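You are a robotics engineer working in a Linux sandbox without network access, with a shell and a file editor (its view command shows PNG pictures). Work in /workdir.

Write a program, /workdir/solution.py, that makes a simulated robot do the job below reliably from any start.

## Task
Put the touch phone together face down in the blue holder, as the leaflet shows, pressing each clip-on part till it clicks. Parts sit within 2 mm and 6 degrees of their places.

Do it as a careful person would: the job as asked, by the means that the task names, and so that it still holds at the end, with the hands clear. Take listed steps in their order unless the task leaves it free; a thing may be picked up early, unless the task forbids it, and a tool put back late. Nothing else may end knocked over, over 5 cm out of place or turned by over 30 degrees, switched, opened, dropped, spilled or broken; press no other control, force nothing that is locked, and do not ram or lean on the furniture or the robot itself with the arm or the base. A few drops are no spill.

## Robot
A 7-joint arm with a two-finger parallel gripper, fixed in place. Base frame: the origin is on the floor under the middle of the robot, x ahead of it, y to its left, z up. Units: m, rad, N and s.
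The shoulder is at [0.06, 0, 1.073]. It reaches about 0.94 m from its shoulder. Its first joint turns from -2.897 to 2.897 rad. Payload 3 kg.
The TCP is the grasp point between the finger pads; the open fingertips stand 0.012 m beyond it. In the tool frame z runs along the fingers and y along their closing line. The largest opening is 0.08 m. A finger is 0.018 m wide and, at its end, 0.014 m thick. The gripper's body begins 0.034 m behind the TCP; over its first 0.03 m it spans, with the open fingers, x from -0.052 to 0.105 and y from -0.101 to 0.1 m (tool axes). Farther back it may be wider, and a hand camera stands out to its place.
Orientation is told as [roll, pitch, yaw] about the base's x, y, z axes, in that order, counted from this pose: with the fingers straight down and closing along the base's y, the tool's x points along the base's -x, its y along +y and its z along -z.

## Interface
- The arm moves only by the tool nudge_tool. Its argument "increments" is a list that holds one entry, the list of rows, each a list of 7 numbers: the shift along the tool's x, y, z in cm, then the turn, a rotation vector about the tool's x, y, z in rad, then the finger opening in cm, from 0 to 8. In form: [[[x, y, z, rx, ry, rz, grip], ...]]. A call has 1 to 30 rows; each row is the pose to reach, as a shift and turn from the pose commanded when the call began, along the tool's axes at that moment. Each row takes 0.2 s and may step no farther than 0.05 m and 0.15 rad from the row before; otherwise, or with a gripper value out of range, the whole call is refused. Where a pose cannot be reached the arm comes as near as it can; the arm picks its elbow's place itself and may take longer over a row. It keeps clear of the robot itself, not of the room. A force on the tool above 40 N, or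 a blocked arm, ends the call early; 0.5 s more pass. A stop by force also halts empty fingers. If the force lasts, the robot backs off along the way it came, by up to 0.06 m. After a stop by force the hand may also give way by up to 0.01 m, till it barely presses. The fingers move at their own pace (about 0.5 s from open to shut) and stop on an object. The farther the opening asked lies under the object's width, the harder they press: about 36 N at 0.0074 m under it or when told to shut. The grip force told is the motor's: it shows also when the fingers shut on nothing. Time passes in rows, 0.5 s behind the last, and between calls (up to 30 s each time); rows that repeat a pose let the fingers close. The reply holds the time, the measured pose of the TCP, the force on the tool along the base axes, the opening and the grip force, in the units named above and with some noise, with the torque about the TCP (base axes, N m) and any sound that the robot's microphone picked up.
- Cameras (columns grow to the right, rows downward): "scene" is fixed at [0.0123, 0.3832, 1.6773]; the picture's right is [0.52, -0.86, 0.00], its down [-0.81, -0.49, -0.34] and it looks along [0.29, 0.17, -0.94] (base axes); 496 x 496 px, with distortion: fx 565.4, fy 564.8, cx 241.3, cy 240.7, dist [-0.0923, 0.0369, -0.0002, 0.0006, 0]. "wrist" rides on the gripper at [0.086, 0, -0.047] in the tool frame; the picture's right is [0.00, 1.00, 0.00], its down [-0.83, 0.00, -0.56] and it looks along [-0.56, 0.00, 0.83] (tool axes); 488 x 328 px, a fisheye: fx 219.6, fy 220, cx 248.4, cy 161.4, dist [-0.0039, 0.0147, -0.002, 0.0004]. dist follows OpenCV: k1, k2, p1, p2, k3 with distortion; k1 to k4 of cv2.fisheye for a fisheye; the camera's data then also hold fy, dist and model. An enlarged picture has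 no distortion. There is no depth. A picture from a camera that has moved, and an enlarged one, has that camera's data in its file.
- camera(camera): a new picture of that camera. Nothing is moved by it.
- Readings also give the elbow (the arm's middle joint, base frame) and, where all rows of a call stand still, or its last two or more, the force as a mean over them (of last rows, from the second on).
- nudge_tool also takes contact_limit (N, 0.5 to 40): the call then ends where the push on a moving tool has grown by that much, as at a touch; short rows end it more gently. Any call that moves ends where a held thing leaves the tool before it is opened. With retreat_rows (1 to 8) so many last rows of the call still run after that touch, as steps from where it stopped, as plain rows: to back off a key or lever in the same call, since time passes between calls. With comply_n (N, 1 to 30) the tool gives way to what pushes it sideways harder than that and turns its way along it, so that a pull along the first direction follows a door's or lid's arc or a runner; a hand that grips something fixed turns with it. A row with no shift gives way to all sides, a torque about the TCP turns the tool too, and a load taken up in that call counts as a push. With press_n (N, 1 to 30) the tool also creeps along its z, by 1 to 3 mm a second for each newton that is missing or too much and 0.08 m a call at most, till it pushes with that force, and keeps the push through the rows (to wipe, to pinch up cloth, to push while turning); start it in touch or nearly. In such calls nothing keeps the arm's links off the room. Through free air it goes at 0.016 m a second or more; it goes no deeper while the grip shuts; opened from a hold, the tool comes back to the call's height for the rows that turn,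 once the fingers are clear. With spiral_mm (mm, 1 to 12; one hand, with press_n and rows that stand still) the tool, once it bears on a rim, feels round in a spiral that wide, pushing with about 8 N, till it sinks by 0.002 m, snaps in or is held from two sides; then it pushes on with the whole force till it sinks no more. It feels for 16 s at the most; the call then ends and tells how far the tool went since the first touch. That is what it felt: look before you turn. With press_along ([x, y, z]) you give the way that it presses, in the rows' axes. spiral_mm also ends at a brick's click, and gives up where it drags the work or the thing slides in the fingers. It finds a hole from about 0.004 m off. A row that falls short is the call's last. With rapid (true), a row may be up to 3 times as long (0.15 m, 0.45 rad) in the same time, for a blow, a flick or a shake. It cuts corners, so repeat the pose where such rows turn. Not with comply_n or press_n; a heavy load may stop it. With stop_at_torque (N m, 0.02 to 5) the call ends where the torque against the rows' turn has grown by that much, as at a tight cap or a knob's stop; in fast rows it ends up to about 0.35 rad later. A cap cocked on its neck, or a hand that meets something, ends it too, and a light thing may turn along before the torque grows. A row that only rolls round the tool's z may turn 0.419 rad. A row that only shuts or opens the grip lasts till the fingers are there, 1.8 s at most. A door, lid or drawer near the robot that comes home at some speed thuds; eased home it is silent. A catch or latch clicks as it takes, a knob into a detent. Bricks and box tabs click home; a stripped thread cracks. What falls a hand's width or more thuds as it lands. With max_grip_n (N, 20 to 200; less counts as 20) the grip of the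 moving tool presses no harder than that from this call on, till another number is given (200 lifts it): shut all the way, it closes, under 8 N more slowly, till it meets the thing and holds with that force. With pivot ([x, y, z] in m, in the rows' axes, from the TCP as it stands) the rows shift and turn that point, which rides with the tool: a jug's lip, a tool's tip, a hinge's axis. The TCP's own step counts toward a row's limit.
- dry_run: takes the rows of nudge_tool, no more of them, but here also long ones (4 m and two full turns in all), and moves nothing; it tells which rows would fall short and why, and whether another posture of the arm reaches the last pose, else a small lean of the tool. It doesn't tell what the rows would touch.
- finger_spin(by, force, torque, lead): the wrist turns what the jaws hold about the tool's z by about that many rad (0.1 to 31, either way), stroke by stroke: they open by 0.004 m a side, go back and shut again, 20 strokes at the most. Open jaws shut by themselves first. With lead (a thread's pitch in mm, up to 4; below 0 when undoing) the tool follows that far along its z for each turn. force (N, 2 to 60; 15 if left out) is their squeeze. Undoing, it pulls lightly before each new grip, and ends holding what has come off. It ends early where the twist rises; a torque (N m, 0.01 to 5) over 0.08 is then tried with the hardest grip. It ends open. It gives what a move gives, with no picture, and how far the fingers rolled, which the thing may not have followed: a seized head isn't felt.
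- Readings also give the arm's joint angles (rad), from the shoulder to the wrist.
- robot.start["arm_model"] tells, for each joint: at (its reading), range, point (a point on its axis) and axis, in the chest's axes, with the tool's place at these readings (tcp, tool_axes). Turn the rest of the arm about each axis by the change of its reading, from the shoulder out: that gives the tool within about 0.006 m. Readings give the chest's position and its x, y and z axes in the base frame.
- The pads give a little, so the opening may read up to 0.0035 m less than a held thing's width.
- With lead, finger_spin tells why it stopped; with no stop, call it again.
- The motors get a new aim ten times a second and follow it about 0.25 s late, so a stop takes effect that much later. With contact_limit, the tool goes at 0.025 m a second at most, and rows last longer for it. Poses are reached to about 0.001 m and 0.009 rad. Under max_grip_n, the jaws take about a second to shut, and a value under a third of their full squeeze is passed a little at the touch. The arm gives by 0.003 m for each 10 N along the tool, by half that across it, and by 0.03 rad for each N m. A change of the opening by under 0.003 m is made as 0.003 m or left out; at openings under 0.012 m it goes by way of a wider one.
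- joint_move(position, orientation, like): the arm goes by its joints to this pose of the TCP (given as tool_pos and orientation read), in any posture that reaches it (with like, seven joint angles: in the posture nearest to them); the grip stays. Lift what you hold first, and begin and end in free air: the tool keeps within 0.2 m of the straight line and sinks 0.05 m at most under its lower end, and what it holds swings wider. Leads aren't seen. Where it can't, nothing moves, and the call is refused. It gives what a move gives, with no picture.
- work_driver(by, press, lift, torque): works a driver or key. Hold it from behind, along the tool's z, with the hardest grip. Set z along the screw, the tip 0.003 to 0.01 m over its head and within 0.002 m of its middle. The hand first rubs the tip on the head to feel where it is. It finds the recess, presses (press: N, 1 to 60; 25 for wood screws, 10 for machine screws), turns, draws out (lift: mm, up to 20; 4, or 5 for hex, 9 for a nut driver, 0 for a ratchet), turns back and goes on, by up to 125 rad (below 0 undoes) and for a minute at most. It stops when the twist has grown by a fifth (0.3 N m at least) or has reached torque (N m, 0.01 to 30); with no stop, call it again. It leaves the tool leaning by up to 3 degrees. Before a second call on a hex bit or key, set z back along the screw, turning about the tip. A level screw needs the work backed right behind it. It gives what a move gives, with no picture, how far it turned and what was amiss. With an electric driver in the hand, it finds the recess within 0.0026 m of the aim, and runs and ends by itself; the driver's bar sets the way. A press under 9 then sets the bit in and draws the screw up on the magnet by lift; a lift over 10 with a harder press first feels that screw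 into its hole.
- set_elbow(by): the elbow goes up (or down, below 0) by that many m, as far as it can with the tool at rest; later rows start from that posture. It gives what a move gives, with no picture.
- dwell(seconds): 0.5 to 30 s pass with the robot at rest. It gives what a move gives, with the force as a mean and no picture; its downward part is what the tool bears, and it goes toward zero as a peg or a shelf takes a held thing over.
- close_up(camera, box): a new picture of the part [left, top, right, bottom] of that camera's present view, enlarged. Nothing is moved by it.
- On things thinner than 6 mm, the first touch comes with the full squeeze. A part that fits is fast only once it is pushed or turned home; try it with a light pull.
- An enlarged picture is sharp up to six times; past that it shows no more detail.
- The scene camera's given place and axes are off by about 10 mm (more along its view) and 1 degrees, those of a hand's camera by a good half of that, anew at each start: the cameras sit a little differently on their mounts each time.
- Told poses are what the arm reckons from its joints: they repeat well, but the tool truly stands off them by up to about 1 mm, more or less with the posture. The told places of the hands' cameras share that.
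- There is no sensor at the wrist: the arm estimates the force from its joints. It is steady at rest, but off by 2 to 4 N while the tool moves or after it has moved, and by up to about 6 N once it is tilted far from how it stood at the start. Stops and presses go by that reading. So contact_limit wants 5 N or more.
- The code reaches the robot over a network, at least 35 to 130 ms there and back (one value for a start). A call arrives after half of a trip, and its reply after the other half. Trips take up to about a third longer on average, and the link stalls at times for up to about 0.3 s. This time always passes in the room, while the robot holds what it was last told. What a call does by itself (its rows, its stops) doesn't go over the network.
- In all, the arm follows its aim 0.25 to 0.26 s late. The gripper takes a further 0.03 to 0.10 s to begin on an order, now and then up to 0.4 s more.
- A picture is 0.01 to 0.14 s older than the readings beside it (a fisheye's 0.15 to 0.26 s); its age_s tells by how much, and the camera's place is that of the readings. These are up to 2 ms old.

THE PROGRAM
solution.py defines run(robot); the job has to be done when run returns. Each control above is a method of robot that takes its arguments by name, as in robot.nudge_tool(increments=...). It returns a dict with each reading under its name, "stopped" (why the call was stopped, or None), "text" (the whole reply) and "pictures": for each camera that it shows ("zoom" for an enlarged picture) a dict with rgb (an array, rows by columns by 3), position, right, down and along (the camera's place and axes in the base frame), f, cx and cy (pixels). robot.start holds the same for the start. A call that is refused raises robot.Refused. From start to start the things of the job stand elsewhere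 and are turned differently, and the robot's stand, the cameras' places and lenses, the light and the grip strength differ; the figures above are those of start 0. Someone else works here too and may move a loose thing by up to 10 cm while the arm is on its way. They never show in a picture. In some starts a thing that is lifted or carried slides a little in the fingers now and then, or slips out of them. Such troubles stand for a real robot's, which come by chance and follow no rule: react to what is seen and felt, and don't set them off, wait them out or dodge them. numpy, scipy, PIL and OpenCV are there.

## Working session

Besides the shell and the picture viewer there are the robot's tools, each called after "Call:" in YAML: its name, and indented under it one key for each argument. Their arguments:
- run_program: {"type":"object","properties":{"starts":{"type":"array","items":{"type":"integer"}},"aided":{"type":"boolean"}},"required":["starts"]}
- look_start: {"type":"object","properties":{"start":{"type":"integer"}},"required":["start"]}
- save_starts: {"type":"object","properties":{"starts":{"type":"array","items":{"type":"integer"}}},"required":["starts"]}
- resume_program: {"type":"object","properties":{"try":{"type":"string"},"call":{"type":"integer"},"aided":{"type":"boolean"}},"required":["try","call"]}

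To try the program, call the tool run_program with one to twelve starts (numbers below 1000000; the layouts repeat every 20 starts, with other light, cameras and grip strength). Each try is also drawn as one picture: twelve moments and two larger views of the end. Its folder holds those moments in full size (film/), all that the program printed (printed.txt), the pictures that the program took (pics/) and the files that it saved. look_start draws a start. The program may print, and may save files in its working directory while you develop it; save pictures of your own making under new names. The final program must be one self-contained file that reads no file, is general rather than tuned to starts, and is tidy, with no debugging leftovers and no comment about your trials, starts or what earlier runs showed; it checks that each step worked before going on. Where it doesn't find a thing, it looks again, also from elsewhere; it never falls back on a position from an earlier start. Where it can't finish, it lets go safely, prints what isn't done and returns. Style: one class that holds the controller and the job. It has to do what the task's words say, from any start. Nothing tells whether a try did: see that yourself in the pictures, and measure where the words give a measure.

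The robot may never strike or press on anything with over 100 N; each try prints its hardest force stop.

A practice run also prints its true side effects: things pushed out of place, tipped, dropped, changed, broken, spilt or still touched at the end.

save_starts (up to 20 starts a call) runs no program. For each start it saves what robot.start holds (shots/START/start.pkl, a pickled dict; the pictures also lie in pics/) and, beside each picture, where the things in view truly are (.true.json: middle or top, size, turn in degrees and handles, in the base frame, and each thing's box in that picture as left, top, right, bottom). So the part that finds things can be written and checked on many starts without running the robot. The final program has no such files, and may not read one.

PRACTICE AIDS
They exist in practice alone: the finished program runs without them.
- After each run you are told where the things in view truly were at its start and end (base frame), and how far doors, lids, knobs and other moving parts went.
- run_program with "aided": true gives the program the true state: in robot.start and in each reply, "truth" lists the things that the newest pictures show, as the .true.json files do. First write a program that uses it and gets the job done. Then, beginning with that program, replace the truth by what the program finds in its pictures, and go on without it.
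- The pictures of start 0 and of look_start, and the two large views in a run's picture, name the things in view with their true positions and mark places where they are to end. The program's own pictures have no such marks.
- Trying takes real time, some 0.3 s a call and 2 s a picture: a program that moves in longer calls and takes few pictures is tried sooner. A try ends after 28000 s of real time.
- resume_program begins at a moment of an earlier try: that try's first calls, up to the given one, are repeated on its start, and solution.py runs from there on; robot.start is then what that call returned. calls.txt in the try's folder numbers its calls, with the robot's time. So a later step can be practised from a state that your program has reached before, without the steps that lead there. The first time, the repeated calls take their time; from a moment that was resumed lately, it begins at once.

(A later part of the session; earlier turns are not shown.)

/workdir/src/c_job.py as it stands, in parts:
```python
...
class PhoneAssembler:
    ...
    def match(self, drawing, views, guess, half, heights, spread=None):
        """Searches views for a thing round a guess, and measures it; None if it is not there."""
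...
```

```bash
cd /workdir; for f in runs/025_start26 runs/013_start10 runs/013_start2; do echo $f; grep -B7 "has slid" $f/out.txt | grep -E "truth|hold|gripped|TROUBLE" | cut -c1-110; done; python3 - <<'E'
import re,glob,numpy as np
# in-hand shifts between first look and the check over the seat, from the truth
for f in sorted(glob.glob('runs/01[23]_*/out.txt')+glob.glob('runs/02[45]_*/out.txt')):
    first=None
    for l in open(f):
        if ' gripped ' in l: first=None; name=' '.join(l.split()[2:4])
        m=re.match(r'c\d+ truth-in-hand \[([^\]]*)\]',l)
        if m:
            v=np.array([float(x) for x in m.group(1).split()])
            if first is None: first=v
            elif np.linalg.norm(v-first)>2.0: print(f[5:17],l.split()[0],name,(v-first).round(1)); first=v
E
```

```text
runs/025_start26
c106 gripped home button 0.0070 22.70 [-1.0, 0.5, 0.4] [-0.1   0.    0.94]
c107 truth-in-hand [ 0.61 -0.54  2.6 ]
c111 truth-in-hand [ 0.16 -0.47  1.3 ]
c111 hold home button 1.80 v43
c111 TROUBLE the home button has slid in the fingers [  -46.05    -0.57    17.3      4.71    -1.55 -1563.05]
c124 gripped home button 0.0070 26.40 [-1.5, 1.1, -0.3] [-0.08  0.    0.86]
c125 truth-in-hand [-0.12 -0.65  2.1 ]
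c129 truth-in-hand [ 0.11 -0.23 -0.1 ]
c129 hold home button 2.85 v47
c129 TROUBLE the home button has slid in the fingers [  -45.58     0.08    17.7      3.93    10.21 -1571.02]
runs/013_start10
c461 gripped battery 0.0370 20.30 [-0.1, 0.8, 0.1] [-0.22  0.   -0.05]
c462 truth-in-hand [-0.05  0.03  1.4 ]
c466 truth-in-hand [ 0.4  -0.38  0.  ]
c466 hold battery 2.80 v160
c466 TROUBLE the battery has slid in the fingers [-12.99   0.27  22.25   7.99  -2.02  -6.19]
runs/013_start2
c392 gripped memory card 0.0101 18.50 [0.8, -0.8, 0.8] [0.31 0.   3.36]
c393 truth-in-hand [-0.86 -0.49  4.2 ]
c397 truth-in-hand [-0.71 -0.89  3.  ]
c397 hold memory card 1.20 v138
c397 TROUBLE the memory card has slid in the fingers [23.81 15.28 22.73  5.    0.    0.51]
012_start2/o c301 inner frame [ 0.3 -0.9 -2.1]
025_start25/ c368 coin motor [-1.   0.4 -1.8]
025_start26/ c129 home button [ 0.2  0.4 -2.2]
```

```bash
cd /workdir && ls && wc -l src/*.py && cat build.sh && cat src/c_job.py
```

```text
__pycache__
ba0.py
build.sh
c7.npy
camlib.py
d16.npy
devlib.py
ev.sh
job.py
kin.py
lg.py
meas.py
mont.py
pics
runs
shots
solution.py
src
st.py
start0
t10.py
t11.py
t12.py
t13.py
t14.py
t15.py
t16.py
t17.py
t18.py
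t19.py
t2.py
t20.py
t21.py
t22.py
t23.py
t24.py
t25.py
t3.py
t4.py
t5.py
t6.py
t7.py
t8.py
t9.py
t_fit.py
t_hold0.py
viz.py
  190 src/a_models.py
  299 src/b_vision.py
  717 src/c_job.py
   81 src/x_feel.py
   26 src/x_probe.py
  118 src/x_rel.py
   38 src/x_rel_tail.py
   15 src/x_servo.py
   80 src/z_base.py
  100 src/z_dev.py
 1664 total
#!/bin/bash
cd /workdir; cat src/a_models.py <(echo) src/b_vision.py src/c_job.py src/${1:-z_dev}.py > solution.py; python3 -m py_compile solution.py


@dataclass
class Part:
    """How a part is held and where it goes; lengths in mm."""
    name: str
    base: str        # the thing that carries its seat
    seat: tuple      # in the base's frame
    turn: float      # of the hand against the part: 0 closes the jaws across the phone
    width: float     # between the jaws
    hold: float      # height of the fingertips over the part's underside
    floor: float     # the lowest the fingertips may go, in the base's frame
    top: float       # height of its top
    clips: bool = False
    period: float = 2 * np.pi   # the turn after which it looks the same

    @property
    def drawing(self):
        return DRAWINGS[self.name]


ALONG = -np.pi / 2
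PARTS = [
    Part("touch panel", "holder", (0, 0, 0), 0, 58, -0.5, 0.9, 4.5),
    Part("display module", "touch panel", (0, 0, 1.4), 0, 49.6, -1.4, 5.3, 3.0),
    Part("home button", "touch panel", (-45.9, 0, 1.4), ALONG, 8, -1.2, 7.6, 3.0, period=np.pi),
    Part("earpiece", "touch panel", (45.9, 0, 1.4), ALONG, 6, -1.2, 7.6, 3.0, period=np.pi),
    Part("main board", "touch panel", (0, 0, 4.5), 0, 49.6, -3.0, 5.3, 1.2),
    Part("camera", "main board", (44, 8, 1.2), 0, 9, 0.5, 3.9, 7.1, True, np.pi / 2),
    Part("shield can", "main board", (-2, 0, 1.2), 0, 18, -2.0, 2.1, 2.3, True, np.pi),
    Part("inner frame", "touch panel", (0, 0, 4.5), 0, 58, 0.3, 5.0, 4.5, True),
    Part("coin motor", "inner frame", (43.9, -13, 4.5), ALONG, 10, -1.0, 7.8, 3.3, period=0.01),
    Part("ringer", "inner frame", (-45.9, 0, 4.5), ALONG, 10, -0.5, 6.8, 3.8, period=np.pi),
    Part("memory card", "inner frame", (24, 15, 6.1), 0, 11, -3.1, 8.0, 1.1, True),
    Part("sim card", "inner frame", (24, -11, 6.1), 0, 25, -3.2, 8.0, 0.85, True),
    Part("battery", "inner frame", (-12, 0, 4.5), 0, 37.6, 0.0, 6.8, 4.7, True),
    Part("back cover", "inner frame", (0, 0, 5.5), 0, 58, 0.3, 6.0, 5.3, True),
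]

TOOL = pose(z=0.012) @ np.diag([1.0, -1, -1, 1])   # the TCP's frame in the hand's
SHOULDER = np.array([0.06, 0.0, 1.073])
STRETCH = 0.7194       # from the shoulder to the wrist, with the elbow straight
WRIST = 0.219, 0.088   # the wrist's height over the fingertips, and its offset toward the shoulder
REACH = 0.785          # level distance from the shoulder at which the hand works with ease
HOLDER_HEIGHT = 0.758  # a first guess; it is then felt
CRUISE = 0.026         # height of the fingertips over the holder while the hand travels
BEHIND = 0.012         # the leaflet leaves the hand this much room behind the holder's middle
PROUD = 1.3 * MM       # a clip-on part stands this much too high until it has clicked

# Postures: the fingertips' distance and height from the shoulder, the shoulder's and elbow's angle.
AT_EASE = 0.46, -0.05, -0.25, 2.45
TUCKED = (-0.074, 0.367, -1.15, 1.6), (0.035, 0.323, -1.15, 1.9), (-0.035, 0.428, -0.9, 1.3)

# How far a pose may differ from the expected one: x, y, z, roll, pitch, yaw.
LYING = np.array([2 * MM, 2 * MM, 1 * MM, 0.002, 0.002, 0.05])
SEATED = np.array([0.5 * MM, 0.5 * MM, 0.1 * MM, 0.001, 0.001, 0.01])
LOOSE = np.array([1 * MM, 1 * MM, 1 * MM, 0.05, 0.05, 0.05])
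HELD = np.array([0.6 * MM, 0.4 * MM, 0.15 * MM, 0.005, 0.01, 0.01])


def outward(frame):
    """The level direction from the shoulder to a pose, and the distance."""
    way = (frame[:3, 3] - SHOULDER) * (1, 1, 0)
    return way / np.linalg.norm(way), np.linalg.norm(way)


def bearing(frame):
    way, _ = outward(frame)
    return np.arctan2(way[1], way[0])


def heading(frame):
    """The hand's yaw in a pose, counted from the middle of the last joint's range."""
    return wrap(yaw_of(frame) - bearing(frame) - 1.25 * np.pi)


def reachable(target, spare=3 * MM):
    """A hand pose, leaned outward about the fingertips as far as the arm needs to get there."""
    way, _ = outward(target)
    leaned = target.copy()
    for angle in np.arange(0, 0.35, 0.003):
        lean = Rotation.from_rotvec(angle * np.cross(way, UP)).as_matrix()
        leaned[:3, :3] = lean @ target[:3, :3]
        wrist = apply(leaned, WRIST[0] * UP) - WRIST[1] * lean @ way
        if np.linalg.norm(wrist - SHOULDER) < STRETCH - spare:
            break
    return leaned


def sag(frame, opening):
    """How far the lowest corner of the leaning fingertips lies under their middle."""
    return np.abs(frame[2, :2]) @ (0.007, opening / 2 + 0.008)


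def upright(frame):
    return pose(*frame[:3, 3], yaw_of(frame))


def apart(a, b):
    """The level distance between two poses."""
    return np.linalg.norm(a[:2, 3] - b[:2, 3])


class Trouble(Exception):
    """A step that could not be done."""


class PhoneAssembler:
    """Controls the arm and does the job.

    The hand's frame lies between the fingertips, with z up and x toward the hand camera.
    """

    def __init__(self, robot):
        self.robot = robot
        self.clicked = False
        self.read(robot.start)
        self.aim, self.unsure, self.opening = self.hand, False, 0.08
        self.fisheye = robot.start["pictures"]["wrist"]
        self.mount = np.linalg.inv(self.hand) @ View(self.fisheye).told
        self.sightings = 1      # how many readings went into the hand camera's `mount`
        self.correction = np.eye(4)
        self.level = HOLDER_HEIGHT
        self.overview = []      # the survey's pictures, each with the spot it shows
        self.placed = {}        # poses of the holder and of the parts in it
        self.stands = {}        # poses of the emptied stands, by their parts
        self.pulled = {}        # how far trays were drawn forward, by the stands that served
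        self.held = None        # pose of the part in the fingers, in the hand's frame
        self.first_look = None  # its picture from before it was lifted

    def note(self, *words):
        pass

    # Moving

    def listen(self, reply):
        self.clicked |= any(line.startswith("heard") and ("snap" in line or "click" in line)
                            for line in reply["text"].splitlines())
        return reply

    def read(self, reply):
        self.reply = self.listen(reply)
        tool = np.eye(4)
        tool[:3, :3] = Rotation.from_euler("xyz", reply["orientation"]).as_matrix() * (-1, 1, -1)
        tool[:3, 3] = reply["tool_pos"]
        self.hand = tool @ np.linalg.inv(TOOL)

    def nudge(self, steps, **options):
        rows = [[*map(float, step[:3] * 100), *map(float, step[3:]), self.opening * 100]
                for step in steps]
        self.read(self.robot.nudge_tool(increments=[rows], **options))

    def move(self, *targets, pace=0.03, trust=0.35, **options):
        """Goes straight through poses, `pace` a row, and tells whether it got there unstopped.

        Rows count from the commanded pose, which is not told: `aim` keeps track of it, and is
        drawn toward the measured pose by the share `trust`.
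        """
        path = [self.aim @ TOOL]
        for target in targets:
            start, step = path[-1], between(path[-1], target @ TOOL)
            count = int(max(np.linalg.norm(step[:3]) / pace, np.linalg.norm(step[3:]) / 0.12)) + 1
            path += [start @ twist(step * min(k / count, 1)) for k in range(1, count + 2)]
        for first in range(0, len(path) - 1, 24):
            rows = path[first + 1:first + 25]
            self.nudge([between(path[first], row) for row in rows + rows[-1:]], **options)
            if self.reply["stopped"]:
                self.aim, self.unsure = self.hand, True
                return False
        error = between(targets[-1], self.hand)
        if self.unsure or (trust and np.linalg.norm(error[:3]) > 2.5 * MM):
            trust, self.unsure = 1, False
        self.aim = targets[-1] @ twist(error * trust)
        return True

    def rise(self, height, pace=0.01):
        return self.move(pose(z=height) @ self.aim, pace=pace)

    def take_posture(self, posture, toward, yaw):
        """Moves by the joints to a posture that faces a bearing; tells whether there was a way."""
        distance, height, shoulder, elbow = posture
        target = pose(*SHOULDER, toward) @ pose(distance, 0, height, yaw - toward)
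        tool = target @ TOOL
        angles = Rotation.from_matrix(tool[:3, :3] * (-1, 1, -1)).as_euler("xyz")
        like = np.array([toward, shoulder, 0, elbow, 0, np.pi - shoulder - elbow,
                         -wrap(yaw - toward - 1.25 * np.pi) - np.pi / 4])
        try:
            self.read(self.robot.joint_move(position=tool[:3, 3].tolist(),
                                            orientation=angles.tolist(), like=like.tolist()))
        except self.robot.Refused:
            return False
        self.aim, self.unsure = self.hand, True
        return True

    def swing(self, target):
        """Swings the arm, high over the table, till it faces a pose at ease.

        If the scene camera's post is in the way, the hand passes over the shoulder.
        """
        if self.hand[2, 3] < self.level + 0.18:
            back = -outward(self.hand)[0] * max(0.0, outward(self.hand)[1] - 0.55)
            self.move(pose(z=0.05) @ self.aim,
                      pose(*back[:2], self.level + 0.22 - self.aim[2, 3]) @ self.aim)
        detours = itertools.product(bearing(self.hand) + np.array([0, -0.4, 0.4, -0.8]), TUCKED)
        while not self.take_posture(AT_EASE, bearing(target), yaw_of(target)):
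            self.note("DETOUR")
            if not any(self.take_posture(posture, toward, yaw_of(self.hand))
                       for toward, posture in detours):
                return

    def travel(self, target):
        """Goes to a pose by way of the cruising height, gently if it carries a part."""
        height = self.level + CRUISE
        for _ in range(2):
            first, last = (pose(z=max(0.0, height - end[2, 3])) @ end for end in (self.aim, target))
            path = [first] if first[2, 3] > self.aim[2, 3] + 3 * MM else []
            turn = heading(target) - heading(first)
            if abs(turn) > 2.8:
                path.append(reachable(upright(first) @ pose(yaw=turn / 2)))
            if target[2, 3] < height:
                path.append(last)
            if not self.move(*path, target, pace=0.03 if self.held is None else 0.016):
                raise Trouble(f"the arm was stopped on its way: {self.reply['stopped']}")
            error = between(target, self.hand)
            if np.linalg.norm(error[:3]) < 0.02 and np.linalg.norm(error[3:]) < 0.2:
                return
            self.note("SHORT", error * 1000)
            self.swing(target)
        raise Trouble("a place is out of the arm's reach")

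    def settle(self, target, within):
        """Comes down onto a pose, and anew while the joints stick too far off it along x, y or z.

        Tells whether the way was free.
        """
        for attempt in range(6):
            path = [target @ pose(z=4 * MM)] if attempt else []
            if not self.move(*path, target, pace=2.5 * MM, contact_limit=7):
                return False
            error = between(target, self.hand)
            self.note("settle", error * 1000)
            if np.all(np.abs(error[:3]) < np.multiply(within, MM * (1 + 0.15 * attempt))):
                break
        return True

    def set_opening(self, opening, **options):
        self.opening = float(np.clip(opening, 0, 0.08))
        self.nudge([np.zeros(6)] * 6, **options)

    def feel(self, depth):
        """Lowers the hand slowly by up to `depth`; tells whether it touched something."""
        return not self.move(pose(z=-depth) @ self.aim, pace=0.7 * MM, trust=0, contact_limit=6)

    # Looking

    def close_up(self, spot, radius):
        """An enlarged picture of the surroundings of a point, from where the hand is."""
        wide = View(self.fisheye)
        wide.frame = self.hand @ self.mount @ self.correction
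        size = np.array(wide.rgb.shape[1::-1])
        middle = np.clip(wide.project(spot), 30, size - 30)
        distance = np.linalg.norm(spot - wide.frame[:3, 3])
        half = max(30, wide.lens["f"] * np.arctan(radius / distance))
        corners = np.r_[np.maximum(middle - half, 0), np.minimum(middle + half, size)]
        reply = self.listen(self.robot.close_up(camera="wrist", box=[int(c) for c in corners]))
        return View(reply["pictures"]["zoom"], self.correction)

    def look(self, spot, radius, yaw, ahead, height):
        """Photographs a point with the fingertips `ahead` of it and `height` over it.

        A picture is older than the pose told with it, so it counts only if the arm stood still.
        """
        target = pose(*spot, yaw) @ pose(-ahead, 0, height)
        target[2, 3] = max(target[2, 3], self.level + CRUISE)
        way, distance = outward(target)
        target[:3, 3] -= way * max(0.0, distance - REACH - 0.01)
        self.opening = 0.08
        self.travel(target)
        for allowed in (0.6, 0.8, 1.0):
            time.sleep(0.3)
            view = self.close_up(spot, radius)
            drift = between(self.hand @ self.mount, view.told)
            self.note("drift", drift * 1000)
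            if np.linalg.norm(drift[:3] + 0.1 * np.cross(drift[3:], UP)) < allowed * MM:
                self.sightings += 1
                self.mount = self.mount @ twist(drift / min(self.sightings, 15))
                break
            self.read(self.robot.dwell(seconds=0.5))
        return view

    def look_over(self, drawing, place, turn, margin=5 * MM, slanting=True):
        """Steep and slanting views of a thing, with the hand turned as it is to work there."""
        yaw, middle = yaw_of(place) + turn, apply(place, drawing.height * UP)
        if drawing.radius > 0.045:
            ends = [apply(place, (x, 0, drawing.height)) for x in (-0.028, 0.028)]
            views = [self.look(end, 0.042 + margin, yaw, 0.06, 0.05) for end in ends]
        else:
            views = [self.look(middle, drawing.radius + margin, yaw, 0.065, 0.04)]
        if slanting:
            views.append(self.look(middle, 0.8 * drawing.radius + margin, yaw, 0.0, 0.03))
        return views

    def wide_views(self):
        """Pictures of the table from both cameras, with the arm in one place after another."""
        yield View(self.robot.start["pictures"]["scene"])
        for angle in (1.0, 0.3, 1.7, -0.4, -1.1):
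< truncated lines 369-479 >
...The pose of a part if it lies in or about its seat, else None."""
        seat = self.seat_of(part)
        views = self.look_over(part.drawing, seat, part.turn)
        for spread in (LOOSE, None):
            place = self.match(part.drawing, views, seat, 4 * MM, np.arange(0, 4.1, 0.7), spread)
            if place is not None:
                return self.right_way_round(part, place)
        return None

    def guesses(self, part, last_seen):
        """Places to look for a part at, likeliest first, and whether it would lie astray there."""
        if last_seen is not None:
            for stand in self.stands.values():
                if apart(stand, last_seen) < 0.01:
                    yield stand, False
            spot = pose(*last_seen[:2, 3], self.level - 2 * MM, yaw_of(self.placed["holder"]))
            radius = part.drawing.radius + 0.04
            for turn in (ALONG, 0):
                view = self.look(spot[:3, 3], radius, yaw_of(spot) + turn, 0.08, radius + 0.01)
                for guess in self.candidates(part.drawing, [(spot, view)], (0.04, 0.04), True)[:2]:
                    yield guess, True
        elif self.overview:
            for guess in self.candidates(part.drawing, self.overview)[:2]:
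                yield guess, False
        for astray in (False, True):
            self.survey()
            for guess in self.candidates(part.drawing, self.overview, astray=astray):
                yield guess, astray

    def locate(self, part, last_seen):
        """The exact pose of a part, brought within reach."""
        if last_seen is not None and apart(last_seen, self.seat_of(part)) < 0.015:
            place = self.inspect(part)
            if place is not None:
                return place
        for guess, astray in self.guesses(part, last_seen):
            place = self.measure(part, guess, astray)
            shift = None if place is None or astray else self.bring_near(place)
            if shift is not None:
                place = self.measure(part, shift @ place, astray)
            if place is not None:
                if not astray:
                    self.stands.setdefault(part.name, upright(place))
                return place
        raise Trouble(f"the {part.name} was not found")

    # Trays

    def bring_near(self, place):
        """Draws a part's tray forward if the part is out of reach or too near the leaflet."""
        holder = self.placed["holder"]
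        forward = -holder[:3, 1]
        x, y = between(holder, place)[:2]
        distance = max(0.0, y - BEHIND)
        while outward(pose(*forward * distance) @ place)[1] > REACH and distance < 0.13:
            distance += 2 * MM
        name = "touch panel" if x < 0 else "inner frame"
        if distance < 3 * MM or name not in self.stands or abs(x) < 0.1:
            return None
        self.note("pull", distance)
        self.slide_tray(name, forward * (distance + 3 * MM))
        return pose(*forward * (distance + 3 * MM))

    def find_stand(self, name):
        """The exact pose of a large part's empty stand."""
        expected = self.stands[name]
        for attempt in range(3):
            guess = expected
            if attempt:
                self.survey()
                guess = min(self.candidates(STAND, self.overview), default=expected,
                            key=lambda place: apart(expected, place))
            views = self.look_over(STAND, guess, 0, 10 * MM)
            place = self.match(STAND, views, guess, 8 * MM, np.arange(-1, 5.1, 1), LYING)
            if place is not None:
                return pose(*place[:2, 3], expected[2, 3], yaw_of(place))
        raise Trouble(f"the stand of the {name} was not found")

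    def slide_tray(self, name, way):
        """Grips an empty stand and moves its tray along the table."""
        stand = self.find_stand(name)
        self.opening = 0.06
        self.travel(reachable(pose(z=8 * MM) @ stand))
        self.feel(13 * MM)
        self.set_opening(0, max_grip_n=20)
        width = self.reply["grip_width"]
        self.note("stand", width)
        moved = 0.032 < width < 0.039 and self.move(pose(*way) @ self.aim, pace=0.008, trust=0)
        self.set_opening(width + 0.012)
        self.rise(0.02)
        self.overview = []
        if not moved:
            raise Trouble(f"the tray of the {name} could not be moved")
        for other, place in self.stands.items():
            if abs(between(stand, place)[0]) < 0.04:
                self.stands[other] = pose(*way) @ place
        self.stands[name] = pose(*way) @ stand
        self.pulled[name] = self.pulled.get(name, 0) + way

    # Parts

    def seat_of(self, part):
        return self.placed[part.base] @ pose(*np.multiply(part.seat, MM))

    def floor_of(self, part):
        return apply(self.placed[part.base], part.floor * MM * UP)[2]

    def gripping(self, part):
        return abs(self.reply["grip_width"] / MM - part.width + 1) < 2.5

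    def look_at_held(self, part):
        """A picture of the part in the fingers, with the camera's pose in the hand's frame."""
        if not self.gripping(part):
            raise Trouble(f"the {part.name} is not in the fingers")
        view = self.close_up(apply(self.hand @ self.held, part.drawing.height * UP),
                             0.85 * part.drawing.radius + 7 * MM)
        view.frame = self.mount @ self.correction
        return view

    def check_hold(self, part):
        """Makes sure that a part still lies in the fingers as it was gripped."""
        time.sleep(0.2)
        view = self.look_at_held(part)
        slide = slide_between(part.drawing, self.held, self.first_look, view)
        self.note("hold", part.name, slide * 1000, view)
        if abs(slide) > 0.7 * MM:
            raise Trouble(f"the {part.name} has slid in the fingers")

    def pick(self, part, place):
        """Grips a part, with the hand set square to it, measures it in the fingers and lifts it."""
        grip = reachable(place @ pose(z=part.hold * MM, yaw=part.turn))
        if np.all(np.abs(between(self.placed["holder"], place)[:2]) < (0.056, 0.029)):
            grip[2, 3] = max(grip[2, 3], self.floor_of(part))
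        self.opening = min(0.08, (part.width + 10) * MM)
        self.travel(grip @ pose(z=0.012 - min(part.hold, 0) * MM))
        if not self.settle(grip, (0.8, 0.4, 0.4)):
            self.note("touched", between(place, self.hand) * 1000)
            if between(place, self.hand)[2] > max(0.6 * part.top, 0.8) * MM:
                raise Trouble(f"the fingers found no room beside the {part.name}")
        self.set_opening(0, max_grip_n=20)
        x, _, z = between(self.hand, place)[:3]
        self.held = pose(x, 0, z, -part.turn)
        self.note("gripped", part.name, self.reply["grip_width"], self.reply["grip_force"], self.reply["ft_force"], self.held[:3, 3] * 1000)
        self.first_look = self.look_at_held(part)
        x, y, _ = apply(self.held, part.drawing.points).T
        covered = (np.abs(y) > (part.width / 2 - 0.9) * MM) & (np.abs(x) < 0.025)
        spread = HELD[[1, 0, 2, 4, 3, 5]] if part.turn else HELD
        result = fit(part.drawing.without(covered), [self.first_look], self.held, spread)
        self.note("held", part.name, self.reply["grip_width"], between(self.held, result.place) * 1000, result)
        if result.quality > 0.45:
            self.held = result.place
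        if not (self.rise(7 * MM, pace=2 * MM) and self.rise(0.02)):
            raise Trouble(f"the {part.name} was not lifted")

    def put(self, part):
        """Carries a part over its seat and lowers it as far as the fingers have room."""
        down = self.seat_of(part) @ pose(z=PROUD * part.clips) @ np.linalg.inv(self.held)
        lowest = max(down[2, 3], self.floor_of(part)) + sag(reachable(down), part.width * MM)
        start = max(down[2, 3] + (8 if part.base == "holder" else 4.5) * MM, lowest + 2 * MM)
        down = reachable(down)
        self.travel(pose(z=start + 8 * MM - down[2, 3]) @ down)
        self.check_hold(part)
        if not self.settle(pose(z=start - down[2, 3]) @ down, (0.28, 0.28, 1)):
            raise Trouble(f"the {part.name} did not get down to its seat")
        touched = self.feel(self.hand[2, 3] - lowest)
        self.note("lowered", part.name, touched, between(down, self.hand) * 1000, (self.hand[2, 3] - lowest) * 1000, self.reply["ft_force"])
        if not self.clicked:
            self.check_hold(part)

    def set_down(self, part):
        """Lays the part in the fingers on its stand, or on a larger one if it is very small."""
        own = part.drawing.radius > 0.007 and part.name in self.stands
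        stand = self.stands.get(part.name if own else "touch panel")
        if stand is not None:
            down = reachable(upright(stand @ np.linalg.inv(self.held)))
            self.travel(pose(z=0.014) @ down)
            self.settle(pose(z=6 * MM) @ down, (0.5, 0.5, 1))
            self.feel(self.hand[2, 3] - down[2, 3] - 0.3 * MM)

    def let_go(self):
        if self.opening == 0:
            self.set_opening(self.reply["grip_width"] + 6 * MM)
        self.held = None
        self.rise(9 * MM, pace=3 * MM)

    def carry(self, part, place):
        """Takes a part to its seat, or back to a stand if it slides; tells where it was left."""
        lifted = False
        try:
            self.pick(part, place)
            lifted = True
            self.put(part)
        except Trouble as trouble:
            self.note("TROUBLE", trouble, between(self.placed["holder"], self.hand) * 1000)
            if lifted:
                self.read(self.robot.dwell(seconds=0.5))
                if self.gripping(part) and not self.clicked:
                    with contextlib.suppress(Trouble):
                        self.set_down(part)
        left = self.hand if lifted else place
        self.let_go()
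        return left

    def is_seated(self, part, place):
        seat = self.seat_of(part)
        points = part.drawing.points
        offsets = apply(np.linalg.inv(seat) @ place, points) - points
        if apart(seat, place) < 0.02: self.note("seated", part.name, between(seat, place) * 1000, offsets[:, 2].max() * 1000)
        return (apart(seat, place) < 1.4 * MM and np.abs(offsets[:, :2]).max() < 2 * MM
                and abs(between(seat, place)[5]) < 0.075
                and offsets[:, 2].max() < 1.3 * MM + PROUD * part.clips)

    def is_near_seat(self, part, place):
        seat = self.seat_of(part)
        return (apart(seat, place) < 4 * MM + 0.25 * part.drawing.radius
                and abs(between(seat, place)[5]) < 0.5)

    def coax(self, part, place, attempt):
        """Slides a part into its seat under a light touch of the shut fingertips."""
        seat, face = self.seat_of(part), place @ pose(z=part.top * MM)
        slope = np.linalg.norm(place[2, :2]) * min(0.7 * part.drawing.radius, 8 * MM)
        touch = reachable(upright(pose(z=slope) @ face), 5 * MM)
        touch[2, 3] += sag(touch, 0)
        down = pose(z=-((1.5 if part.clips else 2.5) + 0.6 * attempt) * MM) @ touch
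        way = (seat - face)[:2, 3] * (1 + 0.5 * MM / max(apart(seat, face), 0.5 * MM))
        end = pose(*way) @ down @ pose(yaw=wrap(yaw_of(seat) - yaw_of(place)))
        self.opening = 0.0
        self.travel(pose(z=8 * MM) @ touch)
        if self.settle(pose(z=2.5 * MM) @ touch, (0.7, 0.7, 0.5)):
            self.move(down, end, pace=0.6 * MM, trust=0, contact_limit=15)
        self.note("COAXED", part.name, between(end, self.hand) * 1000, self.reply["ft_force"])
        self.rise(0.012, pace=3 * MM)

    def press(self, part):
        """Presses a part with the shut fingertips, harder step by step, till it clicks."""
        face = self.seat_of(part) @ pose(z=part.top * MM)
        over = pose(z=0.024) @ reachable(pose(z=-0.02) @ face, 5 * MM)
        self.opening = 0.0
        self.travel(pose(z=4 * MM) @ over)
        self.settle(over, (1, 1, 1))
        rest = np.array(self.reply["ft_force"])
        step = np.array([0, 0, -6.5 * MM])
        for force in (12, 18, 23, 27, 30, 33, 34, 34):
            self.unsure = False
            stopped = not self.move(pose(*step) @ self.aim, pace=1.5 * MM, trust=0)
            felt = np.array(self.reply["ft_force"]) - rest
            self.note("press", part.name, (self.hand[2, 3] - face[2, 3]) * 1000, felt, self.clicked)
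            if self.clicked or stopped or self.hand[2, 3] < face[2, 3] - 3 * MM:
                break
            step = np.r_[felt[:2] * 0.12, max(felt[2] - force, -10) * 0.4] * MM
        self.unsure = True
        self.move(pose(z=face[2, 3] + 0.015 - self.aim[2, 3]) @ self.aim, pace=4 * MM)

    def refresh_base(self, part):
        """Measures the thing that carries a part's seat, as pressing may have shifted it."""
        drawing, place = DRAWINGS[part.base], self.placed[part.base]
        result = fit(drawing, self.look_over(drawing, place, part.turn, slanting=False), place, SEATED)
        self.note("base", part.base, between(place, result.place) * 1000, result)
        self.placed[part.base] = pose(*result.place[:2, 3], place[2, 3], yaw_of(result.place))

    def fit_part(self, part):
        """Brings a part home, looking after each step at where it lies."""
        self.refresh_base(part)
        seat, last_seen, nudges, self.clicked = self.seat_of(part), None, 0, False
        for _ in range(12):
            place = self.locate(part, last_seen)
            if self.is_seated(part, place) or (self.clicked and self.is_near_seat(part, place)):
                if part.clips:
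                    self.press(part)
                if self.clicked or not part.clips:
                    x, y, _, _, _, turn = between(seat, place)
                    self.placed[part.name] = seat @ pose(x, y, 0, turn)
                    return
            if self.is_near_seat(part, place) and nudges < 4:
                self.coax(part, place, nudges)
                last_seen, nudges = seat, nudges + 1
            else:
                last_seen, nudges = self.carry(part, place), 0
        raise Trouble(f"the {part.name} could not be brought home")

    def assemble(self):
        self.measure_holder()
        for part in PARTS:
            self.fit_part(part)

    def tidy_up(self):
        """Puts the trays back where they stood and takes the hand clear."""
        self.let_go()
        for name, way in list(self.pulled.items()):
            self.slide_tray(name, -way)
        if "holder" in self.placed:
            self.travel(self.placed["holder"] @ pose(0, -0.1, 0.15))

    def do_job(self):
        for step in (self.assemble, self.tidy_up):
            try:
                step()
            except (Trouble, self.robot.Refused) as trouble:
                print(f"Stopped: {trouble}.")
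        missing = [part.name for part in PARTS if part.name not in self.placed]
        print(f"Not fitted: {', '.join(missing)}." if missing else "The phone is put together.")
```

```bash
cd /workdir && cat src/a_models.py && cat src/z_dev.py
```

```text
"""Puts the touch phone together, face down in the blue holder, in the leaflet's order.

Every part is found by the edges of its outline and markings. The hand camera is first
calibrated on the holder; each part is then measured where it lies, again in the fingers,
and once more in its seat. Poses are 4x4 matrices in the base frame, in m. A part's frame
lies in the middle of its underside, with x toward the earpiece end; its drawing is in mm.
"""
import contextlib
import copy
import itertools
import time
from dataclasses import dataclass

import cv2
import numpy as np
from scipy.spatial.transform import Rotation

MM = 0.001
UP = np.array([0, 0, 1.0])
EDGE_NOISE = 0.2   # mm, of one edge point
SHAKE = 0.001      # rad, of the hand camera's told pose
COLOURS = {
    "wood": (150, 112, 62), "table": (150, 150, 145), "blue": (48, 72, 110),
    "rose": (185, 130, 105), "cream": (190, 180, 155), "glass": (135, 133, 130),
    "black": (40, 40, 40), "white": (200, 200, 190), "orange": (175, 95, 25),
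    "laminate": (50, 68, 92), "gold": (200, 170, 80), "silver": (165, 163, 150),
    "teal": (35, 115, 85), "red": (165, 55, 45), "yellow": (190, 150, 25),
    "green": (50, 115, 60), "amber": (185, 140, 55), "lens": (35, 50, 110),
}


def box(length, width, x=0.0, y=0.0, corner=0.4, sides="nesw"):
    """The straight sides of a rectangle, anticlockwise, less `corner` at both ends."""
    a, b = length / 2, width / 2
    lines = {"s": (corner - a, -b, a - corner, -b), "e": (a, corner - b, a, b - corner),
             "n": (a - corner, b, corner - a, b), "w": (-a, b - corner, -a, corner - b)}
    return [np.add(lines[side], (x, y, x, y)) for side in sides]


def disc(radius, x=0.0, y=0.0):
    """Short tangents all round a circle, anticlockwise."""
    turns = np.linspace(0, 2 * np.pi, 12 if radius < 2 else 24, endpoint=False)
    return [np.array([x + radius * c + 0.1 * s, y + radius * s - 0.1 * c,
                      x + radius * c - 0.1 * s, y + radius * s + 0.1 * c])
            for c, s in zip(np.cos(turns), np.sin(turns))]


def mark(lines, height, inside, outside=None, wall=0.0, bevel=0.0, glossy=False):
    """An edge between two colours; outside None is whatever the part lies on.

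    `wall` is the height of a step that drops outward (above 0) or inward (below 0), `bevel`
    the radius that rounds it. On a glossy face, reflections may change the colour.
    """
    return lines, height, inside, outside, wall, bevel, glossy


def tone(colours):
    return np.log(np.asarray(colours, np.float32) + 12)


class Drawing:
    """Sample points along a thing's edges, with their normals and colours."""

    def __init__(self, spacing, *marks):
        rows, self.inside = [], []
        for index, (lines, height, inside, outside, wall, bevel, glossy) in enumerate(marks):
            self.inside.append(inside)
            step = tone(COLOURS[outside or "wood"]) - tone(COLOURS[inside])
            for x0, y0, x1, y1 in lines:
                length = np.hypot(x1 - x0, y1 - y0)
                count = max(1, round(length / spacing))
                for t in (np.arange(count) + 0.5) / count:
                    rows.append([x0 + t * (x1 - x0), y0 + t * (y1 - y0), height,
                                 (y1 - y0) / length, (x0 - x1) / length, 0, wall, bevel, index,
                                 outside is None or glossy, *(step / np.linalg.norm(step))])
        rows = np.array(rows, float)
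        self.points, self.normals = rows[:, :3] * MM, rows[:, 3:6]
        self.wall, self.bevel, self.mark = rows[:, 6] * MM, rows[:, 7] * MM, rows[:, 8].astype(int)
        self.any_colour, self.contrast = rows[:, 9] > 0, rows[:, 10:13]
        self.height = float(np.median(self.points[:, 2]))
        self.radius = float(np.linalg.norm(self.points[:, :2], axis=1).max())
        self.large = self.radius > 0.025

    def seen_from(self, eye):
        """The sample points, moved round their bevels to where an eye at that place sees them."""
        sight = eye - self.points
        tilt = np.arctan2(-np.sum(sight * self.normals, axis=1), sight[:, 2])[:, None]
        return self.points + self.bevel[:, None] * (
            (np.cos(tilt) - 1) * self.normals + (np.sin(tilt) - 1) * UP)

    def spread_out(self, count):
        """About `count` of the sample points, as many from each mark."""
        groups = [np.flatnonzero(self.mark == index) for index in np.unique(self.mark)]
        share = (np.arange(count // len(groups)) + 0.5) / (count // len(groups))
        return np.concatenate([group[(share * len(group)).astype(int)] for group in groups])

    def without(self, hidden):
        """A copy that lacks the sample points marked as hidden."""
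        other = copy.copy(self)
        for name in ("points", "normals", "wall", "bevel", "mark", "any_colour", "contrast"):
            setattr(other, name, getattr(self, name)[~hidden])
        return other


DRAWINGS = {
    "holder": Drawing(
        2.0,
        mark(box(136, 84, corner=4, sides="ns") + box(136, 24, 0, 26, sides="ew")
             + box(136, 24, 0, -26, sides="ew"), 0, "blue", "table", 18, 2.25),
        mark([(45.95, 5.4, 45.95, -5.4), (46.76, -5.49, 53.24, -0.61),
              (53.24, 0.61, 46.76, 5.49)] * 3, 0, "yellow", "blue")),
    "stand": Drawing(2.0, mark(box(79.8, 35.6, corner=1), 0, "black", "wood", 10)),
    "touch panel": Drawing(
        2.0,
        mark(box(111.9, 58, corner=10), 4.5, "rose", None, 4.5),
        mark(box(67.9, 46), 1.3, "glass", "cream", glossy=True),
        mark(box(5, 12, 45.9) * 3, 1.3, "black", "cream")),
    "display module": Drawing(
        2.0,
        mark(box(73, 49.6), 3.0, "white", None, 3.0),
        mark(box(13.9, 30, -28.95, sides="nes"), 2.9, "orange", "white")),
    "home button": Drawing(
        0.8,
        mark(box(8, 18, corner=1), 3.0, "amber", None, 3.0, 0.4),
        mark(disc(1.63) * 3, 3.0, "black", "amber")),
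    "earpiece": Drawing(
        0.8,
        mark(box(6, 15, corner=0.7), 3.0, "black", None, 3.0, 0.2),
        mark(box(3.7, 10.1), 3.0, "white", "black")),
    "main board": Drawing(
        2.0,
        mark(box(104, 49.8, corner=7), 1.2, "laminate", None, 1.2),
        mark(box(26.05, 20.05, -2), 1.2, "gold", "laminate"),
        mark(box(23.9, 17.9, -2), 1.2, "laminate", "gold"),
        mark(box(13.1, 15, 22, -8.9), 2.1, "silver", "laminate", 1.0),
        mark(box(5.9, 14, -44.05, 4), 2.1, "silver", "laminate", 1.0),
        mark([line for y in (-4, -8, -12) for line in box(4.1, 2.5, 36, y)],
             1.2, "gold", "laminate")),
    "camera": Drawing(
        0.6,
        mark(box(9, 9, corner=0.7), 5.0, "black", None, 5.0),
        mark(disc(1.63) * 3, 7.1, "lens", "black", glossy=True)),
    "shield can": Drawing(
        1.0,
        mark(box(23.9, 17.95, corner=0.6), 2.3, "silver", None, 2.3, 0.3),
        mark([line for x in (-7, 0, 7) for y in (-4, 4) for line in disc(0.6, x, y)],
             2.3, "black", "silver")),
    "inner frame": Drawing(
        2.0,
        mark(box(111.9, 58, corner=10), 5.5, "rose", None, 5.5),
        mark(box(15.6, 26, 24, -11, sides="ew") + box(15.6, 12, 24, 15, sides="ew"),
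             6.1, "black", "cream", 1.6),
        mark(box(6.1, 6.1, 24, -11.05) + box(6.1, 6.1, 24, 14.95), 6.1, "gold", "black"),
        mark(box(46, 35, -12, sides="nsw"), 4.5, "glass", "cream", glossy=True),
        mark(box(11.9, 11.9, 44, 7.9), 4.5, "black", "cream", -0.2)),
    "coin motor": Drawing(
        0.8,
        mark(disc(5.02), 3.3, "silver", None, 3.3),
        mark(disc(3.83), 3.3, "green", "silver")),
    "ringer": Drawing(
        1.0,
        mark(box(10, 22, corner=0.8), 3.8, "black", None, 3.8, 0.4),
        mark(box(7.3, 17.1), 3.8, "red", "black")),
    "memory card": Drawing(
        0.8,
        mark(box(15, 6.4, 0, -2.3, sides="esw"), 1.1, "black", None, 1.1),
        mark(box(15, 4.4, 0, 3.3, sides="new"), 1.1, "red", None, 1.1),
        mark(box(15, 4.4, 0, 3.3, sides="s"), 1.1, "red", "black")),
    "sim card": Drawing(
        1.0,
        mark([(-7.1, -12.5, 7.1, -12.5), (7.5, -12.1, 7.5, 7.6), (2.6, 12.5, -7.1, 12.5),
              (-7.5, 12.1, -7.5, -12.1)], 0.85, "yellow", None, 0.85),
        mark([(7.1, 8.45, 3.5, 12.05)] * 3, 0.85, "yellow", "black")),
    "battery": Drawing(
        1.5,
        mark([(-23.4, -18.9, 19.6, -18.9), (19.6, 18.9, -23.4, 18.9), (-24.4, 18, -24.4, -18)],
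             4.7, "teal", None, 4.7, 0.4),
        mark(box(24.5, 9.25, -7.3, -10.55), 4.7, "white", "teal"),
        mark([(20.45, -18, 20.45, 18)], 4.7, "teal", "black"),
        mark([line for y in (-9, 0, 9) for line in box(3.2, 3.7, 22.9, y, sides="ns")],
             4.7, "gold", "black")),
    "back cover": Drawing(
        2.0,
        mark(box(111.9, 58, corner=10), 5.3, "rose", None, 5.3),
        mark(disc(5.4, 44, 8), 5.3, "white", "rose", glossy=True),
        mark(disc(3.7, 44, 8), 5.3, "black", "white"),
        mark(box(6.9, 16, -45.95, sides="ew") * 2, 5.3, "black", "rose")),
}
HOLDER, STAND = DRAWINGS["holder"], DRAWINGS["stand"]

import pickle, time, traceback
np.set_printoptions(suppress=True, precision=2, linewidth=200)


RESUME = None


class Spy:
    def __init__(self, robot, job):
        self.robot, self.job, self.start, self.Refused, self.calls = robot, job, robot.start, robot.Refused, 0
        if "wrist" not in (self.start.get("pictures") or {}):
            self.start = dict(robot.dwell(seconds=0.5), pictures=robot.camera(camera="wrist")["pictures"])

    def __getattr__(self, name):
        def call(**kw):
            self.calls += 1
            reply = getattr(self.robot, name)(**kw)
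            if name != "close_up":
                rows = kw.get("increments", [[[]]])[0]
                print("c%d" % self.calls, name, len(rows), np.round(rows[-1], 3), {k: v for k, v in kw.items() if k != "increments"},
                      "STOP=", reply.get("stopped"), "|", " | ".join(l for l in reply["text"].split("\n") if not l.startswith(("chest", "elbow", "truth")))[:900], file=self.job.replies, flush=True)
            self.job.heard(name, reply)
            return reply
        return call


class Dev(PhoneAssembler):
    def __init__(self, robot):
        self.out, self.replies = open("out.txt", "w"), open("replies.txt", "w")
        self.log, self.fits, self.truth, self.current = [], [], {}, None
        super().__init__(Spy(robot, self))
        self.heard("start", robot.start)

    def heard(self, name, reply):
        for t in reply.get("truth") or []:
            new = np.r_[np.array(t.get("centre", t.get("top"))) * 1000, t.get("yaw") or 0]
            old = self.truth.get(t["name"])
            if old is not None and np.abs(new - old).max() > 2.5 and not (self.current and self.current in t["name"]):
                self.note("MOVED", t["name"], old, new)
            if old is None or np.abs(new - old).max() > 2.5:
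                self.truth[t["name"]] = new
            if self.current and self.current in t["name"] and "rest" not in t["name"] and getattr(self, "held", None) is not None and name == "close_up":
                self.note("truth-in-hand", apply(np.linalg.inv(self.hand), new[:3] / 1000) * 1000)
        if name == "nudge_tool":
            extra = [line[:60] for line in reply["text"].split("\n") if line.startswith("heard") or (
                line.startswith("stopped") and "as much as was asked" not in line)]
            if extra:
                self.note("REPLY", extra)

    def fit_part(self, part):
        self.current = {"back cover": "cover"}.get(part.name, part.name)
        self.note("=====", part.name)
        keep = "aim unsure opening fisheye mount sightings correction level placed stands pulled".split()
        pickle.dump({k: getattr(self, k) for k in keep}, open("state_%d.pkl" % self.robot.calls, "wb"))
        super().fit_part(part)

    def close_up(self, spot, radius):
        view = super().close_up(spot, radius)
        view.number = len(self.log)
        self.log.append(dict(view.lens, hand=self.hand, opening=self.reply["grip_width"], call=self.robot.calls,
                             rgb=cv2.imencode(".jpg", view.lens["rgb"], [cv2.IMWRITE_JPEG_QUALITY, 96,
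                                              cv2.IMWRITE_JPEG_SAMPLING_FACTOR, cv2.IMWRITE_JPEG_SAMPLING_FACTOR_444])[1]))
        return view

    def note(self, *words):
        out = []
        words = [next(k for k, v in DRAWINGS.items() if v is w) if isinstance(w, Drawing) else "v%d" % w.number if isinstance(w, View) else w for w in words]
        for w in words:
            if isinstance(w, Fit):
                numbers = [e.view.number for e in w.found]
                self.fits.append((words[0], words[1] if isinstance(words[1], str) else "holder", w.place, numbers))
                w = "q=%.2f w=%.2f fit#%d v%d" % (w.quality, w.weakest, len(self.fits) - 1, numbers[0])
            elif isinstance(w, str) and "tool_pos" in w:
                w = "F%s" % self.reply["ft_force"]
            elif isinstance(w, (float, np.floating)):
                w = "%.4f" % w if abs(w) < 0.1 or words[0] == "level" else "%.2f" % w
            out.append(str(w))
        print("c%d" % self.robot.calls, *out, file=self.out, flush=True)


def run(robot):
    job = Dev(robot)
    try:
        if RESUME:
            job.__dict__.update(pickle.load(open(RESUME[0], "rb")))
            for part in PARTS[RESUME[1]:RESUME[2]]:
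                job.fit_part(part)
            job.tidy_up()
        else:
            job.assemble()
            job.tidy_up()
        job.note("DONE")
    except Exception:
        job.note("FAILED", traceback.format_exc()[-400:].replace("\n", " | "))
        print(traceback.format_exc()[-80:])
            job.tidy_up()
    job.out.close()
    pickle.dump(dict(views=job.log, fits=job.fits, correction=job.correction, placed=job.placed),
                open("log.pkl", "wb"))
```

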